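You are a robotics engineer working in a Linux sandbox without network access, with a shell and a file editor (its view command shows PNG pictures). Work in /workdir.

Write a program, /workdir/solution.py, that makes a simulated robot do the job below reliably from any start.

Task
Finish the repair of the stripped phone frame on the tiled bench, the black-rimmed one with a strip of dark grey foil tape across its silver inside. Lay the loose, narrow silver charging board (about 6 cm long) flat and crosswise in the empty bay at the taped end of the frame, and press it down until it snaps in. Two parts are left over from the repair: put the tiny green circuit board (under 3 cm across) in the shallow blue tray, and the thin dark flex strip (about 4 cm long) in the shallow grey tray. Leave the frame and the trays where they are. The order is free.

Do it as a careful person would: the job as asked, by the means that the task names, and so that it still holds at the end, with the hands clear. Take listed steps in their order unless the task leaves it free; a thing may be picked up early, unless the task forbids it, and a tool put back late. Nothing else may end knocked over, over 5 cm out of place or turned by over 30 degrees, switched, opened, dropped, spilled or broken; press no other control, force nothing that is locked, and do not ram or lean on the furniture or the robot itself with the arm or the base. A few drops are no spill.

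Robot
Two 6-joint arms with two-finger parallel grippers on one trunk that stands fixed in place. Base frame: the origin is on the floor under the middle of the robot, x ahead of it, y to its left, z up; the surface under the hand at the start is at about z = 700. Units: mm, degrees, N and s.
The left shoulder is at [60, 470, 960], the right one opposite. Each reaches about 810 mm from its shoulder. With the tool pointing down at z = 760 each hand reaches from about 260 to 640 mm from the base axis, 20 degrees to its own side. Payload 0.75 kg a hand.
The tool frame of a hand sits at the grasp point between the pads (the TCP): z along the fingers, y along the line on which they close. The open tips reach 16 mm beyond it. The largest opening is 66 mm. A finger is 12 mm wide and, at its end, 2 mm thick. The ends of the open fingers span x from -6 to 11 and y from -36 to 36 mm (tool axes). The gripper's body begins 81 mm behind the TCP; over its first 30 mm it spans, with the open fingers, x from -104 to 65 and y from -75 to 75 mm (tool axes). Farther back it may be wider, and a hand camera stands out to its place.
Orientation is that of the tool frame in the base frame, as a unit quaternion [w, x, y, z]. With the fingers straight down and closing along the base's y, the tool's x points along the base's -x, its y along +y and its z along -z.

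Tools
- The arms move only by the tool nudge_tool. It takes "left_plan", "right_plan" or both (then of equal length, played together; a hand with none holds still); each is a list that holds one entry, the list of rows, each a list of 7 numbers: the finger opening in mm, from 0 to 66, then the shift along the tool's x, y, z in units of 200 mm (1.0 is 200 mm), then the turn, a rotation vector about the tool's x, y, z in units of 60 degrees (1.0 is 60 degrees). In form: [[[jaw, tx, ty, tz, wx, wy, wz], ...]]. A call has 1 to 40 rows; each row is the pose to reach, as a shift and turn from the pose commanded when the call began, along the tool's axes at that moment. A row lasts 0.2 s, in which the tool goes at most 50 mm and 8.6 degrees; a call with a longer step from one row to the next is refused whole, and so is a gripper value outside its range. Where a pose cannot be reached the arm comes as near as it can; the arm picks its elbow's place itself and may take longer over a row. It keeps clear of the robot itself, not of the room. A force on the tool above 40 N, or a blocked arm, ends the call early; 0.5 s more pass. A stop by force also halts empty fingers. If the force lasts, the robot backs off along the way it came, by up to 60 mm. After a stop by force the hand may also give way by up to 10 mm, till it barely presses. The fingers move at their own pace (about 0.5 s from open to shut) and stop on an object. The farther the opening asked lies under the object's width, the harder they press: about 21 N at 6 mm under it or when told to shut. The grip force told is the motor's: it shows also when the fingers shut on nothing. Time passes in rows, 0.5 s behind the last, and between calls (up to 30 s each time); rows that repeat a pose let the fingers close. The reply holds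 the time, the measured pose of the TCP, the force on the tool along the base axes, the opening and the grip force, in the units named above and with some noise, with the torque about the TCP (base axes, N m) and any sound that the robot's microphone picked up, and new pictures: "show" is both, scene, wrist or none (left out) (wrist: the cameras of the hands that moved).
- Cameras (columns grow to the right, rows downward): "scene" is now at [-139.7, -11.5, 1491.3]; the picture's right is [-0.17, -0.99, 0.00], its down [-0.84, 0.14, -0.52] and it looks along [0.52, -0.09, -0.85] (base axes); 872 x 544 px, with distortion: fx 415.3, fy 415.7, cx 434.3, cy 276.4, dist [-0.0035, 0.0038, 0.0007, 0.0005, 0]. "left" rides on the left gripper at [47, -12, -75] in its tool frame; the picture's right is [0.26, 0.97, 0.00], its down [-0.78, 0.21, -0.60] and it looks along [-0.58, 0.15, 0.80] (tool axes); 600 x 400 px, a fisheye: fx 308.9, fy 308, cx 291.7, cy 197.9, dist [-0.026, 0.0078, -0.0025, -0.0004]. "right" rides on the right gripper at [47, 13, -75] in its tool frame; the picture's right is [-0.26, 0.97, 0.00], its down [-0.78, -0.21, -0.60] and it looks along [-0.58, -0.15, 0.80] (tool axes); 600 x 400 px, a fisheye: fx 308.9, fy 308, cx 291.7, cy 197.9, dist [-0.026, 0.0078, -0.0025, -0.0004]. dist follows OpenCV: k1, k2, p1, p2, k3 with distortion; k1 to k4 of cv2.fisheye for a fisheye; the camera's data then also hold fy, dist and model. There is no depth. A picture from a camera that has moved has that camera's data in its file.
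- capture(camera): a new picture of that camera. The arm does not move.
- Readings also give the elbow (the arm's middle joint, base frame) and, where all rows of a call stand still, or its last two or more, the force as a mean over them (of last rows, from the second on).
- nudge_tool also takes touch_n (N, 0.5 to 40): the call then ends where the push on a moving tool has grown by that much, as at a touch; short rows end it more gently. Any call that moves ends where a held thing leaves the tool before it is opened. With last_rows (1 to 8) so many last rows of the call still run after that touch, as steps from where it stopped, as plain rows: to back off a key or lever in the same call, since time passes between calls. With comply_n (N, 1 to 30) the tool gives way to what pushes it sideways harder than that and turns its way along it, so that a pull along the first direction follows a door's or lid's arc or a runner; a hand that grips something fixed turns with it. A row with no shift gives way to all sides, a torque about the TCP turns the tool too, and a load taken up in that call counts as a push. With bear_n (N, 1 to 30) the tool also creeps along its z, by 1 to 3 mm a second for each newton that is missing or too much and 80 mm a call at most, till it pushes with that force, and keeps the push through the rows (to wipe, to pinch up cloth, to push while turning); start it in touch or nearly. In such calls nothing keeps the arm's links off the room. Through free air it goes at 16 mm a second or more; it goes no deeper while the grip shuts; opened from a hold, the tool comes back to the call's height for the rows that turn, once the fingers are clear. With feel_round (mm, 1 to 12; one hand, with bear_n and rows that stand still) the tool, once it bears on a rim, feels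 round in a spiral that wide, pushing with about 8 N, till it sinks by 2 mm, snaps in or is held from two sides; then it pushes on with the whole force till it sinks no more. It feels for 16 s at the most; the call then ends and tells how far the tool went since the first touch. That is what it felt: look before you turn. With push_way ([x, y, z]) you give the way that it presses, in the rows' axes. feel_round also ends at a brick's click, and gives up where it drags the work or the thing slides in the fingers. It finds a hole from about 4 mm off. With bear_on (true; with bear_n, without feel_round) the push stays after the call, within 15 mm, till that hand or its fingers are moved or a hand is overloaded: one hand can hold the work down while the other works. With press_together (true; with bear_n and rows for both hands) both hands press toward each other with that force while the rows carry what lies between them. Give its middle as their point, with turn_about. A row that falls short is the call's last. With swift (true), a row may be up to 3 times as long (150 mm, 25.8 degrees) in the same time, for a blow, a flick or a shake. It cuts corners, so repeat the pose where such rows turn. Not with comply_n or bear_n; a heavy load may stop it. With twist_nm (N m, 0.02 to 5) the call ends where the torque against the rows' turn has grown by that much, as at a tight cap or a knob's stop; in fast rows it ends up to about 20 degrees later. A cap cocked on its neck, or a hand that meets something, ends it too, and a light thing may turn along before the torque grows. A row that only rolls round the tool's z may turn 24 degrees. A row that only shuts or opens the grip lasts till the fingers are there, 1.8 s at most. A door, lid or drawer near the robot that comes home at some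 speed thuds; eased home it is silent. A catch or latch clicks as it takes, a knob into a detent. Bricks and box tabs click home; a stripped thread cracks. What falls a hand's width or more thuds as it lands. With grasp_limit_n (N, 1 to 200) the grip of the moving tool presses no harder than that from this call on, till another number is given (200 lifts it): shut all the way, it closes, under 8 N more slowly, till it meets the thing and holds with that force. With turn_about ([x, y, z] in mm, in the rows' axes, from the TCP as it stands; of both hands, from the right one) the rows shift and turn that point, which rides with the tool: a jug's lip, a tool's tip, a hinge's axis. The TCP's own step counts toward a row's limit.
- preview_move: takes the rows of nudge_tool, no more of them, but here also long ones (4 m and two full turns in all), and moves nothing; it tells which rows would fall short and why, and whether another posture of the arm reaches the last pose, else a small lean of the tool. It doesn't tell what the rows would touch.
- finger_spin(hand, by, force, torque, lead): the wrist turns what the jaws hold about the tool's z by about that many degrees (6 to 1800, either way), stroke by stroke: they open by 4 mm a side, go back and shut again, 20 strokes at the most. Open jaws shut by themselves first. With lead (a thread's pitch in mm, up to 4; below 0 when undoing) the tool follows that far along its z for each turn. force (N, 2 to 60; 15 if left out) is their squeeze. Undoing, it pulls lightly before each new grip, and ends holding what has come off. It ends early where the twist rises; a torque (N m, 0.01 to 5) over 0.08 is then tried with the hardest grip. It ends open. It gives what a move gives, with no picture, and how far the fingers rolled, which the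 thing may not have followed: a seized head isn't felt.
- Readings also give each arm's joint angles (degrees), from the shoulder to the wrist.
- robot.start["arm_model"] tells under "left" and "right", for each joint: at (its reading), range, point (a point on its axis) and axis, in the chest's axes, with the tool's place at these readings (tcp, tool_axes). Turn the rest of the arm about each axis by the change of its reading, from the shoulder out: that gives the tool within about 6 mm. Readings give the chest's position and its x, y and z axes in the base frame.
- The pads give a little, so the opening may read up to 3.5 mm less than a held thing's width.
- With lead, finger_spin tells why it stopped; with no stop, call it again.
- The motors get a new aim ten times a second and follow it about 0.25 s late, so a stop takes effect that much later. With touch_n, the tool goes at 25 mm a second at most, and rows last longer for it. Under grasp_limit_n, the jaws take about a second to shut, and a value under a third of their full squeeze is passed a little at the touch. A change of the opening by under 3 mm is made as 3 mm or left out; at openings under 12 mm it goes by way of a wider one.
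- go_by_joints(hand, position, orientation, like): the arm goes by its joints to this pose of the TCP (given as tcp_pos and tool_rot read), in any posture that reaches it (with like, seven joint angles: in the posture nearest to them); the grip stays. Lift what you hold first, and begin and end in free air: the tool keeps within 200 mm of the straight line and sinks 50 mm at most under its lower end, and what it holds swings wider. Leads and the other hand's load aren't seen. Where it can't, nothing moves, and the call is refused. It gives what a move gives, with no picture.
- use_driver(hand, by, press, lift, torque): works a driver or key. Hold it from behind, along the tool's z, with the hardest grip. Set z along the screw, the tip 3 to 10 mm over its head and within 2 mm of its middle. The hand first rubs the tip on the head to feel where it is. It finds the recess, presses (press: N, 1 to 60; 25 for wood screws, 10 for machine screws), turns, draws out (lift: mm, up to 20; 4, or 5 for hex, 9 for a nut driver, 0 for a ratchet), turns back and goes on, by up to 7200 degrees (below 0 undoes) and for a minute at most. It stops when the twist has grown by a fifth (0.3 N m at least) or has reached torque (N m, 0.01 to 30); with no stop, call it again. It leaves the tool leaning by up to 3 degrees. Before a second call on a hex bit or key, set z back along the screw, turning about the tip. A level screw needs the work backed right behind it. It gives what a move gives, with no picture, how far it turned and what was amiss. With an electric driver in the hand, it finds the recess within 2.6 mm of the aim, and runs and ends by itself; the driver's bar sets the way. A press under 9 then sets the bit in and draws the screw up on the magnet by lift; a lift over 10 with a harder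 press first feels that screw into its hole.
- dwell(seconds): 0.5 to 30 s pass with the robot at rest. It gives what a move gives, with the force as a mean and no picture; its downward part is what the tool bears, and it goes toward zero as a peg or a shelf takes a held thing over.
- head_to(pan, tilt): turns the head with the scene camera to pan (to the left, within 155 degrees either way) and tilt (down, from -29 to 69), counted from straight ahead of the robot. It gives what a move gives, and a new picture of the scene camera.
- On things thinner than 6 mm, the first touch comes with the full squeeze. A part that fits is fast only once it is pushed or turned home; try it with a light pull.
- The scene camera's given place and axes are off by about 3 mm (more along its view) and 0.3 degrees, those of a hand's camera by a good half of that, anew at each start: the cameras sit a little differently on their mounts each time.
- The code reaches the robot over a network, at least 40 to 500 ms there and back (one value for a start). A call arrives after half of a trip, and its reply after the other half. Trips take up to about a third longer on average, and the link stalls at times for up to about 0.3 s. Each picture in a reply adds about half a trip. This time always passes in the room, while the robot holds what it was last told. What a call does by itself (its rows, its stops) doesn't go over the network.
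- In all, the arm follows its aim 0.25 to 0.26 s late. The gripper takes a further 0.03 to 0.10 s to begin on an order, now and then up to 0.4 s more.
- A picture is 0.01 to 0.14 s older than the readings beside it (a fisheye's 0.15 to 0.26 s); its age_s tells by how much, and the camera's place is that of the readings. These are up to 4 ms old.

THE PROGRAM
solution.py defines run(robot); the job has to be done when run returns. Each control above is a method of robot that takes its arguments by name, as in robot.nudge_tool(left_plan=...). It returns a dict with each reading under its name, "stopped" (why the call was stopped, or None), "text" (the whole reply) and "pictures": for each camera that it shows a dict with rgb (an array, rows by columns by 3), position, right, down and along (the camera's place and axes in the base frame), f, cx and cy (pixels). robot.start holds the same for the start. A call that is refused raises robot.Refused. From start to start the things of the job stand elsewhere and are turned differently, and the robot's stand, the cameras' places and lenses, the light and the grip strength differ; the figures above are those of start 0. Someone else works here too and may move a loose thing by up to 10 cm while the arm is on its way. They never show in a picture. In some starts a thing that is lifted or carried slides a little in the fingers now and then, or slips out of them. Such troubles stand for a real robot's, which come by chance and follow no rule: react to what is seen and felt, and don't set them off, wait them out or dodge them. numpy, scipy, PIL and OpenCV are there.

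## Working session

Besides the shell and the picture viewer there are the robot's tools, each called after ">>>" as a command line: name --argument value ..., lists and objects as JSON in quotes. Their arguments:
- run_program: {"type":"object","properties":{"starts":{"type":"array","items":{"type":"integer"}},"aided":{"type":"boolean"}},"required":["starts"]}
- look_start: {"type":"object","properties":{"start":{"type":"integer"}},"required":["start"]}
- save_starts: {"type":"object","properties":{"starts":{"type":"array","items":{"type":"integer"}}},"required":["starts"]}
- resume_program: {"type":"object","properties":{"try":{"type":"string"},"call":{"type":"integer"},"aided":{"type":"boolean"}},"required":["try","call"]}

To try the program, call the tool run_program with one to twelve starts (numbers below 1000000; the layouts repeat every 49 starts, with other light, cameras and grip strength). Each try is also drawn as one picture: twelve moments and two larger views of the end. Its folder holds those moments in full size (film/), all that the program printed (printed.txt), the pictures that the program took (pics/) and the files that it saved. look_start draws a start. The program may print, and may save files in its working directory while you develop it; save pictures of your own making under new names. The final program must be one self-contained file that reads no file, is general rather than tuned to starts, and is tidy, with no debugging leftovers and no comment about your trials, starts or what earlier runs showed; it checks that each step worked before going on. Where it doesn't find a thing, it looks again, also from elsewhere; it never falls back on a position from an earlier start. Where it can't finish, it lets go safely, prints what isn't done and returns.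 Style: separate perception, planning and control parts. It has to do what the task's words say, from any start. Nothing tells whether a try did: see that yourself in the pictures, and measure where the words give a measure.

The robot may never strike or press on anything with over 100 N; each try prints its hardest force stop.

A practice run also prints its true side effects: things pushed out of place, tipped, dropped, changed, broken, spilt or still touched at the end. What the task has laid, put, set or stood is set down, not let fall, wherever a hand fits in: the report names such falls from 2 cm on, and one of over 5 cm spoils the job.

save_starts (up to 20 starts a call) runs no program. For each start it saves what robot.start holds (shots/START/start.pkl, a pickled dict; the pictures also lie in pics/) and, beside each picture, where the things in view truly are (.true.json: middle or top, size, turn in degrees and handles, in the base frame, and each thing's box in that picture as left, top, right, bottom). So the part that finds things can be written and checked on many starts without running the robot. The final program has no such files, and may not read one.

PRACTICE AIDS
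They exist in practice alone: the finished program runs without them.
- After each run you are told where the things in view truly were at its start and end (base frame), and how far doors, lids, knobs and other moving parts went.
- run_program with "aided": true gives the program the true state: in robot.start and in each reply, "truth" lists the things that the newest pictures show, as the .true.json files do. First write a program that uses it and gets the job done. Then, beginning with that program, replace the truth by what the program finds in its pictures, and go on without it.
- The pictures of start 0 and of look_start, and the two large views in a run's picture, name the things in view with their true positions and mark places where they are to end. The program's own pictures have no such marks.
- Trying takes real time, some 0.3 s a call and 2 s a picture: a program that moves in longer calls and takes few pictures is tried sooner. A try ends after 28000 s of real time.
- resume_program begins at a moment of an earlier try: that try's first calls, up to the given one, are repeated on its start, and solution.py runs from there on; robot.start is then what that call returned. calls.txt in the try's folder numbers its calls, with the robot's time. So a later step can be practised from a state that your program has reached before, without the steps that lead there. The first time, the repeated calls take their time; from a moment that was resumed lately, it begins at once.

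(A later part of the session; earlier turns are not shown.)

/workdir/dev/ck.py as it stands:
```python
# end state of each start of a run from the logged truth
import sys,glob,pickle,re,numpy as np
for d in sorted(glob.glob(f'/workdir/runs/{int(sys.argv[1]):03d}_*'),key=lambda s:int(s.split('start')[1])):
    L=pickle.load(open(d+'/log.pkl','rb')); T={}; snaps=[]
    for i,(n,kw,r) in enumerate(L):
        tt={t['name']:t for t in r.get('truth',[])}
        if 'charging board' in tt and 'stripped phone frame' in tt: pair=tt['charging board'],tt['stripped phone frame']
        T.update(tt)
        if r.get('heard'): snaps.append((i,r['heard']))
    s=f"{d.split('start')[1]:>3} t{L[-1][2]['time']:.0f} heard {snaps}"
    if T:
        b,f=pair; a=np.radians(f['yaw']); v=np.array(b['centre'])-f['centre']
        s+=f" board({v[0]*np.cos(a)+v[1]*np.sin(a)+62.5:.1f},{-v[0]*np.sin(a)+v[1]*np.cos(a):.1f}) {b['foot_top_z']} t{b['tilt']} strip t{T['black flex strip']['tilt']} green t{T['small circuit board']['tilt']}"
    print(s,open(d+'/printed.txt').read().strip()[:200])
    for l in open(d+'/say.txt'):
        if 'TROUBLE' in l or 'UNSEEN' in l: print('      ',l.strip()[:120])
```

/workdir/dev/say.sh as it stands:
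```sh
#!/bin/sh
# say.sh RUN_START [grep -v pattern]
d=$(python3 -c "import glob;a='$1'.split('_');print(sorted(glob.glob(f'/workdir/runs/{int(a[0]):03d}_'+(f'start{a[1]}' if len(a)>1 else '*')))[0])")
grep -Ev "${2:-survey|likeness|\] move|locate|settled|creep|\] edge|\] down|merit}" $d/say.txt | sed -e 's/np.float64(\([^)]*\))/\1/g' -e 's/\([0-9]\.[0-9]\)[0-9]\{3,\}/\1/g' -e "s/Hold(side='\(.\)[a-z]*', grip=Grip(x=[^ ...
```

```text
truly, at the start (base frame, mm): stripped phone frame middle [385.0, -19.0, 703.0], turned -118.0 degrees; small circuit board middle [342.0, 259.0, 701.0], turned -20.0 degrees; board tray top [459.0, 197.0, 702.0], turned 1.0 degrees; black flex strip middle [368.0, -169.0, 701.0], turned -80.0 degrees; scrap tray top [474.0, -240.0, 702.0], turned 77.0 degrees; blue board tray middle [459.0, 197.0, 712.0], turned 1.0 degrees; charging board middle [370.0, 80.0, 702.0], turned -90.0 degrees; empty red can middle [566.0, 404.0, 768.0], turned -132.0 degrees; foil tape strip middle [389.0, 22.0, 702.0], turned -118.0 degrees; foil tape tail middle [406.0, 13.0, 702.0], turned to -0.2 degrees (shut 0.0, open 100.0); foil tape tail middle [420.0, 5.0, 702.0], turned to 0.2 degrees (shut 0.0, open 100.0); white backlight panel middle [667.0, 276.0, 713.0], turned -128.0 degrees; grey scrap tray middle [474.0, -240.0, 712.0], turned 77.0 degrees; small ivory phone shell middle [679.0, 251.0, 709.0], turned -95.0 degrees; white tablet back cover middle [681.0, 322.0, 707.0], turned -89.0 degrees; half-peeled display middle [692.0, 304.0, 712.0], turned -122.0 degrees
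truly, at the end (base frame, mm): stripped phone frame middle [383.0, -17.0, 703.0], turned -120.0 degrees; small circuit board middle [460.0, 200.0, 703.0], turned -175.0 degrees; board tray top [461.0, 198.0, 702.0], turned 1.0 degrees; black flex strip middle [478.0, -234.0, 703.0], turned -159.0 degrees; scrap tray top [477.0, -237.0, 702.0], turned 77.0 degrees; blue board tray middle [461.0, 198.0, 712.0], turned 1.0 degrees; grey scrap tray middle [477.0, -237.0, 712.0], turned 77.0 degrees; empty red can middle [566.0, 404.0, 768.0], turned -132.0 degrees; near board catch middle [386.0, 53.0, 703.0], slid to -0.0 (shut 0.0, open 1.0); charging board middle [414.0, 37.0, 704.0], turned -120.0 degrees; foil tape strip middle [388.0, 24.0, 702.0], turned -120.0 degrees; far board catch middle [441.0, 21.0, 703.0], slid to -0.0 (shut 0.0, open 1.0); foil tape tail middle [405.0, 14.0, 702.0], turned to -0.2 degrees (shut 0.0, open 100.0); gold phone back cover middle [809.0, -268.0, 961.0], turned -147.0 degrees; foil tape tail middle [419.0, 6.0, 702.0], turned to 0.2 degrees (shut 0.0, open 100.0); white backlight panel middle [667.0, 276.0, 713.0], turned -128.0 degrees
truly, parts that move: foil tape tail turns from 0 (shut) to 100 (open) degrees: -0.2 at the start, -0.2 to -0.2 on the way, -0.2 at the end; foil tape tail turns from 0 (shut) to 100 (open) degrees: 0.2 at the start, 0.2 to 0.2 on the way, 0.2 at the end; near board catch slides from 0 (shut) to 1 (open) mm: -0 at the start, -0 to -0 on the way, -0 at the end; far board catch slides from 0 (shut) to 1 (open) mm: -0 at the start, -0 to -0 on the way, -0 at the end; foil tape tail turns from 0 (shut) to 100 (open) degrees: -0.2 at the start, -0.2 to -0.2 on the way, -0.2 at the end; foil tape tail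 turns from 0 (shut) to 100 (open) degrees: 0.2 at the start, 0.2 to 0.2 on the way, 0.2 at the end; foil tape tail turns from 0 (shut) to 100 (open) degrees: -0.2 at the start, -0.2 to -0.2 on the way, -0.2 at the end; foil tape tail turns from 0 (shut) to 100 (open) degrees: -0.2 at the start, -0.2 to -0.2 on the way, -0.2 at the end

start 179: the program ran to its end; ended at 579 s after 215 calls; force stops 0; side effects: none; picture: runs/067_start179/film.png
truly, at the start (base frame, mm): stripped phone frame middle [387.0, -72.0, 703.0], turned 170.0 degrees; small circuit board middle [355.0, 194.0, 701.0], turned 58.0 degrees; board tray top [479.0, 180.0, 702.0], turned -83.0 degrees; black flex strip middle [264.0, -230.0, 701.0], turned 117.0 degrees; scrap tray top [482.0, -286.0, 702.0], turned 107.0 degrees; foil tape tail middle [421.0, -98.0, 702.0], turned to 0.2 degrees (shut 0.0, open 100.0); foil tape tail middle [424.0, -82.0, 702.0], turned to -0.2 degrees (shut 0.0, open 100.0); charging board middle [370.0, 80.0, 702.0], turned -90.0 degrees; foil tape strip middle [427.0, -63.0, 702.0], turned 170.0 degrees; blue board tray middle [479.0, 180.0, 712.0], turned -83.0 degrees; grey scrap tray middle [482.0, -286.0, 712.0], turned 107.0 degrees; empty red can middle [566.0, 404.0, 768.0], turned -132.0 degrees; white backlight panel middle [667.0, 276.0, 713.0], turned -128.0 degrees; small ivory phone shell middle [679.0, 251.0, 709.0], turned -95.0 degrees; black phone back cover middle [709.0, 217.0, 702.0], turned -52.0 degrees; half-peeled display middle [692.0, 304.0, 712.0], turned -122.0 degrees
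truly, at the end (base frame, mm): stripped phone frame middle [385.0, -73.0, 703.0], turned 170.0 degrees; small circuit board middle [481.0, 185.0, 703.0], turned -176.0 degrees; board tray top [481.0, 181.0, 702.0], turned -83.0 degrees; black flex strip middle [483.0, -285.0, 703.0], turned -157.0 degrees; scrap tray top [483.0, -284.0, 702.0], turned 107.0 degrees; grey scrap tray middle [483.0, -284.0, 712.0], turned 107.0 degrees; blue board tray middle [481.0, 181.0, 712.0], turned -83.0 degrees; empty red can middle [566.0, 404.0, 768.0], turned -132.0 degrees; foil tape tail middle [419.0, -99.0, 702.0], turned to 0.2 degrees (shut 0.0, open 100.0); foil tape tail middle [422.0, -84.0, 702.0], turned to -0.2 degrees (shut 0.0, open 100.0); charging board middle [446.0, -84.0, 704.0], turned 169.0 degrees; foil tape strip middle [425.0, -64.0, 702.0], turned 170.0 degrees; gold phone back cover middle [809.0, -268.0, 961.0], turned -147.0 degrees; white backlight panel middle [667.0, 276.0, 713.0], turned -128.0 degrees
truly, parts that move: foil tape tail turns from 0 (shut) to 100 (open) degrees: 0.2 at the start, 0.2 to 0.2 on the way, 0.2 at the end; foil tape tail turns from 0 (shut) to 100 (open) degrees: -0.2 at the start, -0.2 to -0.2 on the way, -0.2 at the end; near board catch slides from 0 (shut) to 1 (open) mm: -0 at the start, -0 to -0 on the way, -0 at the end; far board catch slides from 0 (shut) to 1 (open) mm: -0 at the start, -0 to -0 on the way, -0 at the end; foil tape tail turns from 0 (shut) to 100 (open) degrees: -0.2 at the start, -0.2 to -0.2 on the way, -0.2 at the end; foil tape tail turns from 0 (shut) to 100 (open) degrees: 0.2 at the start, 0.2 to 0.2 on the way, 0.2 at the end; foil tape tail turns from 0 (shut) to 100 (open) degrees: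 -0.2 at the start, -0.2 to -0.2 on the way, -0.2 at the end; foil tape tail turns from 0 (shut) to 100 (open) degrees: 0.2 at the start, 0.2 to 0.2 on the way, 0.2 at the end

start 181: the program ran to its end; ended at 631 s after 242 calls; force stops 0; side effects: none; picture: runs/067_start181/film.png
truly, at the start (base frame, mm): stripped phone frame middle [472.0, -57.0, 703.0], turned -65.0 degrees; small circuit board middle [347.0, 111.0, 701.0], turned 120.0 degrees; board tray top [481.0, 207.0, 702.0], turned 74.0 degrees; black flex strip middle [284.0, -143.0, 701.0], turned 94.0 degrees; scrap tray top [461.0, -292.0, 702.0], turned -142.0 degrees; blue board tray middle [481.0, 207.0, 712.0], turned 74.0 degrees; charging board middle [370.0, 80.0, 702.0], turned -90.0 degrees; empty red can middle [566.0, 404.0, 768.0], turned -132.0 degrees; grey scrap tray middle [461.0, -292.0, 712.0], turned -142.0 degrees; foil tape tail middle [474.0, -14.0, 702.0], turned to 0.2 degrees (shut 0.0, open 100.0); foil tape tail middle [459.0, -21.0, 702.0], turned to -0.2 degrees (shut 0.0, open 100.0); foil tape strip middle [441.0, -30.0, 702.0], turned -65.0 degrees; white backlight panel middle [667.0, 276.0, 713.0], turned -128.0 degrees; small ivory phone shell middle [679.0, 251.0, 709.0], turned -95.0 degrees; half-peeled display middle [692.0, 304.0, 712.0], turned -122.0 degrees; black phone back cover middle [709.0, 217.0, 702.0], turned -52.0 degrees
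truly, at the end (base frame, mm): stripped phone frame middle [469.0, -54.0, 703.0], turned -62.0 degrees; small circuit board middle [482.0, 209.0, 703.0], turned -173.0 degrees; board tray top [483.0, 208.0, 702.0], turned 74.0 degrees; black flex strip middle [463.0, -290.0, 703.0], turned 25.0 degrees; scrap tray top [462.0, -291.0, 702.0], turned -142.0 degrees; grey scrap tray middle [462.0, -291.0, 712.0], turned -142.0 degrees; blue board tray middle [483.0, 208.0, 712.0], turned 74.0 degrees; empty red can middle [566.0, 404.0, 768.0], turned -132.0 degrees; foil tape strip middle [437.0, -27.0, 702.0], turned -62.0 degrees; far board catch middle [468.0, 17.0, 703.0], slid to -0.0 (shut 0.0, open 1.0); foil tape tail middle [455.0, -18.0, 702.0], turned to -0.2 degrees (shut 0.0, open 100.0); gold phone back cover middle [809.0, -268.0, 961.0], turned -147.0 degrees; charging board middle [440.0, 2.0, 704.0], turned -65.0 degrees; foil tape tail middle [469.0, -11.0, 702.0], turned to 0.2 degrees (shut 0.0, open 100.0); white backlight panel middle [667.0, 276.0, 713.0], turned -128.0 degrees
truly, parts that move: foil tape tail turns from 0 (shut) to 100 (open) degrees: 0.2 at the start, 0.2 to 0.2 on the way, 0.2 at the end; foil tape tail turns from 0 (shut) to 100 (open) degrees: -0.2 at the start, -0.2 to -0.2 on the way, -0.2 at the end; near board catch slides from 0 (shut) to 1 (open) mm: -0 at the start, -0 to -0 on the way, -0 at the end; far board catch slides from 0 (shut) to 1 (open) mm: -0 at the start, -0 to 0.4 on the way, -0 at the end; foil tape tail turns from 0 (shut) to 100 (open) degrees: 0.2 at the start, 0.2 to 0.2 on the way, 0.2 at the end; foil tape tail turns from 0 (shut) to 100 (open) degrees: -0.2 at the start, -0.2 to -0.2 on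 the way, -0.2 at the end; foil tape tail turns from 0 (shut) to 100 (open) degrees: 0.2 at the start, 0.2 to 0.2 on the way, 0.2 at the end; foil tape tail turns from 0 (shut) to 100 (open) degrees: -0.2 at the start, -0.2 to -0.2 on the way, -0.2 at the end

start 178: the program ran to its end; ended at 529 s after 220 calls; force stops 0; side effects: none; picture: runs/067_start178/film.png
truly, at the start (base frame, mm): stripped phone frame middle [424.0, -13.0, 703.0], turned -113.0 degrees; small circuit board middle [357.0, 295.0, 701.0], turned 72.0 degrees; board tray top [479.0, 194.0, 702.0], turned 86.0 degrees; black flex strip middle [272.0, -128.0, 701.0], turned -11.0 degrees; scrap tray top [494.0, -250.0, 702.0], turned 67.0 degrees; blue board tray middle [479.0, 194.0, 712.0], turned 86.0 degrees; empty red can middle [566.0, 454.0, 768.0], turned -132.0 degrees; charging board middle [370.0, 130.0, 702.0], turned -90.0 degrees; white backlight panel middle [667.0, 326.0, 713.0], turned -128.0 degrees; small ivory phone shell middle [679.0, 301.0, 709.0], turned -95.0 degrees; near board catch middle [419.0, 57.0, 703.0], slid to -0.0 (shut 0.0, open 1.0); half-peeled display middle [692.0, 354.0, 712.0], turned -122.0 degrees; white tablet back cover middle [681.0, 372.0, 707.0], turned -89.0 degrees; black phone back cover middle [709.0, 267.0, 702.0], turned -52.0 degrees; foil tape strip middle [424.0, 28.0, 702.0], turned -113.0 degrees; foil tape tail middle [443.0, 20.0, 702.0], turned to -0.2 degrees (shut 0.0, open 100.0)
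truly, at the end (base frame, mm): stripped phone frame middle [423.0, -11.0, 703.0], turned -113.0 degrees; small circuit board middle [484.0, 194.0, 703.0], turned -173.0 degrees; board tray top [480.0, 194.0, 702.0], turned 86.0 degrees; black flex strip middle [491.0, -254.0, 702.0], turned 24.0 degrees; scrap tray top [496.0, -251.0, 702.0], turned 67.0 degrees; grey scrap tray middle [496.0, -251.0, 712.0], turned 67.0 degrees; blue board tray middle [480.0, 194.0, 712.0], turned 86.0 degrees; empty red can middle [566.0, 454.0, 768.0], turned -132.0 degrees; near board catch middle [417.0, 59.0, 703.0], slid to -0.0 (shut 0.0, open 1.0); charging board middle [447.0, 47.0, 704.0], turned -112.0 degrees; foil tape strip middle [423.0, 30.0, 702.0], turned -113.0 degrees; far board catch middle [476.0, 34.0, 703.0], slid to -0.0 (shut 0.0, open 1.0); foil tape tail middle [441.0, 22.0, 702.0], turned to -0.2 degrees (shut 0.0, open 100.0); foil tape tail middle [456.0, 16.0, 702.0], turned to 0.2 degrees (shut 0.0, open 100.0); gold phone back cover middle [809.0, -218.0, 961.0], turned -147.0 degrees; white backlight panel middle [667.0, 326.0, 713.0], turned -128.0 degrees
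truly, parts that move: near board catch slides from 0 (shut) to 1 (open) mm: -0 at the start, -0 to -0 on the way, -0 at the end; foil tape tail turns from 0 (shut) to 100 (open) degrees: -0.2 at the start, -0.2 to -0.2 on the way, -0.2 at the end; foil tape tail turns from 0 (shut) to 100 (open) degrees: -0.2 at the start, -0.2 to -0.2 on the way, -0.2 at the end; foil tape tail turns from 0 (shut) to 100 (open) degrees: 0.2 at the start, 0.2 to 0.2 on the way, 0.2 at the end; far board catch slides from 0 (shut) to 1 (open) mm: -0 at the start, -0 to 0.2 on the way, -0 at the end; foil tape tail turns from 0 (shut) to 100 (open) degrees: -0.2 at the start, -0.2 to -0.2 on the way, -0.2 at the end; foil tape tail turns from 0 (shut) to 100 (open) degrees: 0.2 at the start, 0.2 to 0.2 on the way, 0.2 at the end; foil tape tail turns from 0 (shut) to 100 (open) degrees: -0.2 at the start, -0.2 to -0.2 on the way, -0.2 at the end

start 199: the program ran to its end; ended at 562 s after 220 calls; force stops 0; side effects: none; picture: runs/067_start199/film.png
truly, at the start (base frame, mm): stripped phone frame middle [425.0, 24.0, 703.0], turned -17.0 degrees; small circuit board middle [371.0, 284.0, 701.0], turned -152.0 degrees; board tray top [500.0, 270.0, 702.0], turned -90.0 degrees; black flex strip middle [280.0, -149.0, 701.0], turned 126.0 degrees; scrap tray top [412.0, -234.0, 702.0], turned 3.0 degrees; blue board tray middle [500.0, 270.0, 712.0], turned -90.0 degrees; charging board middle [370.0, 180.0, 702.0], turned -90.0 degrees; foil tape tail middle [394.0, 54.0, 702.0], turned to 0.2 degrees (shut 0.0, open 100.0); foil tape tail middle [390.0, 39.0, 702.0], turned to -0.2 degrees (shut 0.0, open 100.0); near board catch middle [356.0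, 12.0, 703.0], slid to -0.0 (shut 0.0, open 1.0); empty red can middle [566.0, 504.0, 768.0], turned -132.0 degrees; foil tape strip middle [384.0, 20.0, 702.0], turned -17.0 degrees; white backlight panel middle [667.0, 376.0, 713.0], turned -128.0 degrees; small ivory phone shell middle [679.0, 351.0, 709.0], turned -95.0 degrees; black phone back cover middle [709.0, 317.0, 702.0], turned -52.0 degrees; half-peeled display middle [692.0, 404.0, 712.0], turned -122.0 degrees
truly, at the end (base frame, mm): stripped phone frame middle [424.0, 24.0, 703.0], turned -17.0 degrees; small circuit board middle [504.0, 273.0, 703.0], turned -175.0 degrees; board tray top [501.0, 268.0, 702.0], turned -90.0 degrees; black flex strip middle [412.0, -234.0, 703.0], turned -155.0 degrees; scrap tray top [416.0, -233.0, 702.0], turned 3.0 degrees; grey scrap tray middle [416.0, -233.0, 712.0], turned 3.0 degrees; blue board tray middle [501.0, 268.0, 712.0], turned -90.0 degrees; foil tape tail middle [393.0, 55.0, 702.0], turned to 0.2 degrees (shut 0.0, open 100.0); charging board middle [364.0, 43.0, 704.0], turned -17.0 degrees; foil tape tail middle [389.0, 39.0, 702.0], turned to -0.2 degrees (shut 0.0, open 100.0); empty red can middle [566.0, 504.0, 768.0], turned -132.0 degrees; foil tape strip middle [383.0, 20.0, 702.0], turned -17.0 degrees; narrow charger lead tip middle [593.0, -393.0, 703.0], turned 179.0 degrees; gold phone back cover middle [809.0, -168.0, 961.0], turned -147.0 degrees
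truly, parts that move: foil tape tail turns from 0 (shut) to 100 (open) degrees: 0.2 at the start, 0.2 to 0.2 on the way, 0.2 at the end; foil tape tail turns from 0 (shut) to 100 (open) degrees: -0.2 at the start, -0.2 to -0.2 on the way, -0.2 at the end; near board catch slides from 0 (shut) to 1 (open) mm: -0 at the start, -0 to -0 on the way, -0 at the end; far board catch slides from 0 (shut) to 1 (open) mm: -0 at the start, -0 to -0 on the way, -0 at the end; foil tape tail turns from 0 (shut) to 100 (open) degrees: -0.2 at the start, -0.2 to -0.2 on the way, -0.2 at the end; foil tape tail turns from 0 (shut) to 100 (open) degrees: -0.2 at the start, -0.2 to -0.2 on the way, -0.2 at the end; foil tape tail turns from 0 (shut) to 100 (open) degrees: 0.2 at the start, 0.2 to 0.2 on the way, 0.2 at the end
```

```bash
cd /workdir; python3 dev/ck.py 067; python3 dev/t63.py | grep ^067 | cut -c1-220
```

```text
163 t684 heard [(86, 'snap')] board(0.1,-0.5) [702.0, 706.0] t0 strip t0 green t0 
174 t712 heard [(74, 'snap')] board(0.5,0.1) [702.0, 706.0] t0 strip t0 green t0 
       [78] TROUBLE Lost('the charging board is not where it was')
175 t654 heard [(61, 'snap')] board(-0.8,-0.5) [702.0, 706.0] t0 strip t0 green t0 
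       [75] TROUBLE Lost('the flex strip is not where it was')
178 t529 heard [(43, 'snap')] board(-0.3,-0.6) [702.0, 706.0] t0 strip t0 green t0 
179 t579 heard [(52, 'snap')] board(0.5,0.2) [702.0, 706.0] t0 strip t0 green t0 
181 t631 heard [(76, 'snap')] board(-0.6,0.7) [702.0, 706.0] t0 strip t0 green t0 
       [146] TROUBLE Lost('the green board is not where it was')
183 t574 heard [(42, 'snap')] board(0.2,-0.2) [702.0, 706.0] t0 strip t0 green t0 
194 t485 heard [(46, 'snap')] board(-0.5,0.0) [702.0, 706.0] t0 strip t0 green t0 
196 t694 heard [(105, 'snap')] board(-0.5,-0.2) [702.0, 706.0] t0 strip t0 green t0 
       [190] TROUBLE Lost('the green board is not where it was')
199 t562 heard [(76, 'snap')] board(-0.4,0.6) [702.0, 706.0] t0 strip t0 green t0 
       [24] TROUBLE Trouble('the left arm was stopped: stopped in row 1 (left hand): the held thing left the tool; the commande
       [91] UNSEEN T(327.0,-113.0,701.0,y104,t0)
       [91] TROUBLE Lost('the flex strip is not where it was')
216 t697 heard [(97, 'snap')] board(0.8,-0.0) [702.0, 706.0] t0 strip t0 green t0 
       [25] TROUBLE Trouble('the left arm was stopped: stopped in row 12 (left hand): the held thing left the tool; the command
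217 t486 heard [(51, 'snap')] board(0.4,0.8) [702.0, 706.0] t0 strip t0 green t0 
```

```bash
cd /workdir; sed -i 's/0\[45\]\*/0[4-9]*/' dev/t63.py; python3 dev/t63.py | grep ^067 | cut -c1-220; dev/say.sh 67_174 'survey|likeness|\] move|locate|settled|creep|\] edge|lower|tray' | sed -n '/on end/,/TROUBLE/p' | tail -32 | cut -c1-150
```

```text
067_163 lay(r1 a0.27 -> 1.2 t10) i(-0.6,2.4) SNAP end(h-0.65 0.1) i(-0.0,1.5) end(h-0.24 0.1) i(0.1,0.0)
067_174 lay(r-9 a-0.12 -> -0.5 t10) i(0.1,2.9) SNAP end(h-0.29 -0.5) i(-0.2,1.0)
067_175 SNAP lay(r3 a0.16 -> 0.1 t1) i(0.1,0.6)
067_178 SNAP lay(r0 a0.19 -> 0.7 t1) i(0.0,0.5)
067_179 SNAP lay(r-2 a0.57 -> 0.5 t0) i(-0.3,0.0)
067_181 lay(r1 a0.31 -> 0.8 t7) i(0.0,2.4) SNAP end(h-0.6 -0.6) i(0.0,0.5)
067_183 SNAP lay(r1 a-0.21 -> -0.1 t2) i(-0.0,0.5)
067_194 SNAP lay(r2 a0.64 -> 0.5 t1) i(0.2,0.2)
067_196 lay(r-9 a0.94 -> 0.5 t12) i(0.1,2.6) end(h1.31 -1.5) i(0.9,1.2) end(h-0.31 -0.5) i(0.2,2.4) SNAP end(h-0.44 -0.5) i(0.0,0.5)
067_199 SNAP lay(r1 a-0.11 -> -0.4 t4) i(0.1,0.3)
067_216 lay(r2 a0.49 -> -0.6 t10) i(-0.1,2.5) SNAP end(h-0.37 -0.1) i(0.2,2.9) end(h-0.7 -0.6) i(0.1,0.7)
067_217 SNAP lay(r1 a1.08 -> 0.4 t0) i(0.1,0.2)
[73] press 10.0 [ 4.52 -5.13 9.39] 708.05 T 0.5 0.0 z[701.0, 709.0] yaw0.0 tilt4 []
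[74] press 17.0 [ 5.3 -5.68 19.42] 707.94 T 0.5 0.0 z[701.0, 709.0] yaw0.0 tilt4 []
[75] SOUND ['heard: snap']
[75] press 22.26 [ 9.3 -9.95 24.18] 704.1 T 0.5 0.0 z[701.0, 706.0] yaw-1.0 tilt1 []
[76] pressed end -0.29 [-0.27 2.29] [ 7.9 -7.5 1.3] T -0.5 0.0 z[701.0, 706.0] yaw-1.0 tilt1 []
[78] saw phone frame(439.8,-86.7,273.0) err(3.8,1.3,2)
[78] merit 0.36 0.44 0.19 0.83
[78] merit 0.36 0.27 0.17 0.88
[78] merit 0.35 0.27 0.28 0.87
[78] merit 0.35 0.38 0.25 0.9
[78] merit 0.35 0.43 0.22 0.79
[78] merit 0.35 0.45 0.28 0.57
[78] merit 0.35 0.26 0.14 1.0
[78] merit 0.35 0.41 0.15 0.81
[78] merit 0.34 0.4 0.35 0.59
[78] merit 0.34 0.31 0.2 1.0
[78] merit 0.33 0.27 0.25 1.0
[78] merit 0.32 0.35 0.18 0.89
[78] merit 0.44 0.38 0.08 1.0
[78] merit 0.42 0.4 0.1 1.0
[78] merit 0.42 0.36 0.14 1.0
[78] merit 0.41 0.36 0.06 1.0
[78] merit 0.41 0.33 0.09 1.0
[78] merit 0.41 0.35 0.12 1.0
[78] merit 0.4 0.35 0.11 1.0
[78] merit 0.4 0.37 0.07 1.0
[78] merit 0.4 0.35 0.11 1.0
[78] merit 0.38 0.41 0.08 1.0
[78] merit 0.37 0.37 0.08 1.0
[78] merit 0.37 0.37 0.11 1.0
[78] track 1.5 None
[78] TROUBLE Lost('the charging board is not where it was')
```

```bash
cd /workdir; python3 dev/final.py; md5sum solution.py; wc -l solution.py; grep -nE "trace|truth|open\(|pickle|tinfo|terr\(" solution.py; awk 'length>120' solution.py | wc -l; python3 -m pyflakes solution.py 2>&1 | head; diff dev/final_v7_solution.py solution.py; ls runs | grep -cE "start30[0-9]$"
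```

```text
unused ['run']
undefined []
2085 lines, longest 120
4ec1030db48d3c64128c3bf107c5769d  solution.py
2084 solution.py
0
python3.13: No module named pyflakes
1566a1567,1568
> CENTRED = 1.8  # the most by which it may lie across from its seat and still be pressed in
> LEVEL = 6.0    # the most degrees by which it may hang rolled in the fingers and still be pressed in by them
1779a1782,1784
>             if part is BOARD and self.snapped():   # the frame would come up with it
>                 self.let_go()
>                 raise Trouble(f"the {part.name} snapped in under the fingers")
1946c1951
<         """Take the charging board by its socket, set it on the catches by sight and push it in."""
---
>         """Take the charging board by its socket, set it on the catches by sight and, if it hangs level, push it in."""
1965c1970,1971
<             arm.press(24.0)
---
>             if abs(board.roll) < LEVEL:   # pushed down on one edge, it would shove the frame aside
>                 arm.press(24.0)
1976,1977c1982,1983
<     def in_bay(self, rise=np.inf):
<         """Whether the charging board was last seen in the bay, no higher than rise over its seat."""
---
>     def in_bay(self, slack=3.2, rise=np.inf):
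>         """Whether the charging board was last seen in the bay, within slack across from its seat and rise over it."""
1980c1986
<         return abs(along) < 2.2 and abs(across) < 3.2 and height < rise and abs(wrap(board.yaw - bay.yaw)) < 7
---
>         return abs(along) < 2.2 and abs(across) < slack and height < rise and abs(wrap(board.yaw - bay.yaw)) < 7
1985a1992,1995
>     def needs_pressing(self):
>         """Whether the charging board lies loose right over its seat, or has snapped in and still stands high."""
>         return not self.in_bay(rise=FLAT) if self.snapped() else self.in_bay(CENTRED)
> 
2011c2021
<         """Lay the charging board in the bay and press it home. If it neither snaps nor sinks, lay it afresh."""
---
>         """Lay the charging board in the bay and press it home. Unless it is heard to snap in, lay it afresh."""
2013c2023
<             if not self.snapped() and (count or not self.in_bay()):
---
>             if not self.snapped() and (count or not self.in_bay(CENTRED)):
2015c2025
<             high = BOARD_ENDS
---
>             ends = BOARD_ENDS
2017,2019c2027,2029
<                 high = [end for end in high
<                         if not (self.snapped() and self.in_bay(FLAT)) and self.press_end(end, force) > SEATED]
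<             if self.snapped() or not high:
---
>                 ends = [end for end in ends
>                         if self.needs_pressing() and (self.press_end(end, force) > SEATED or not self.snapped())]
>             if self.snapped():
0
```

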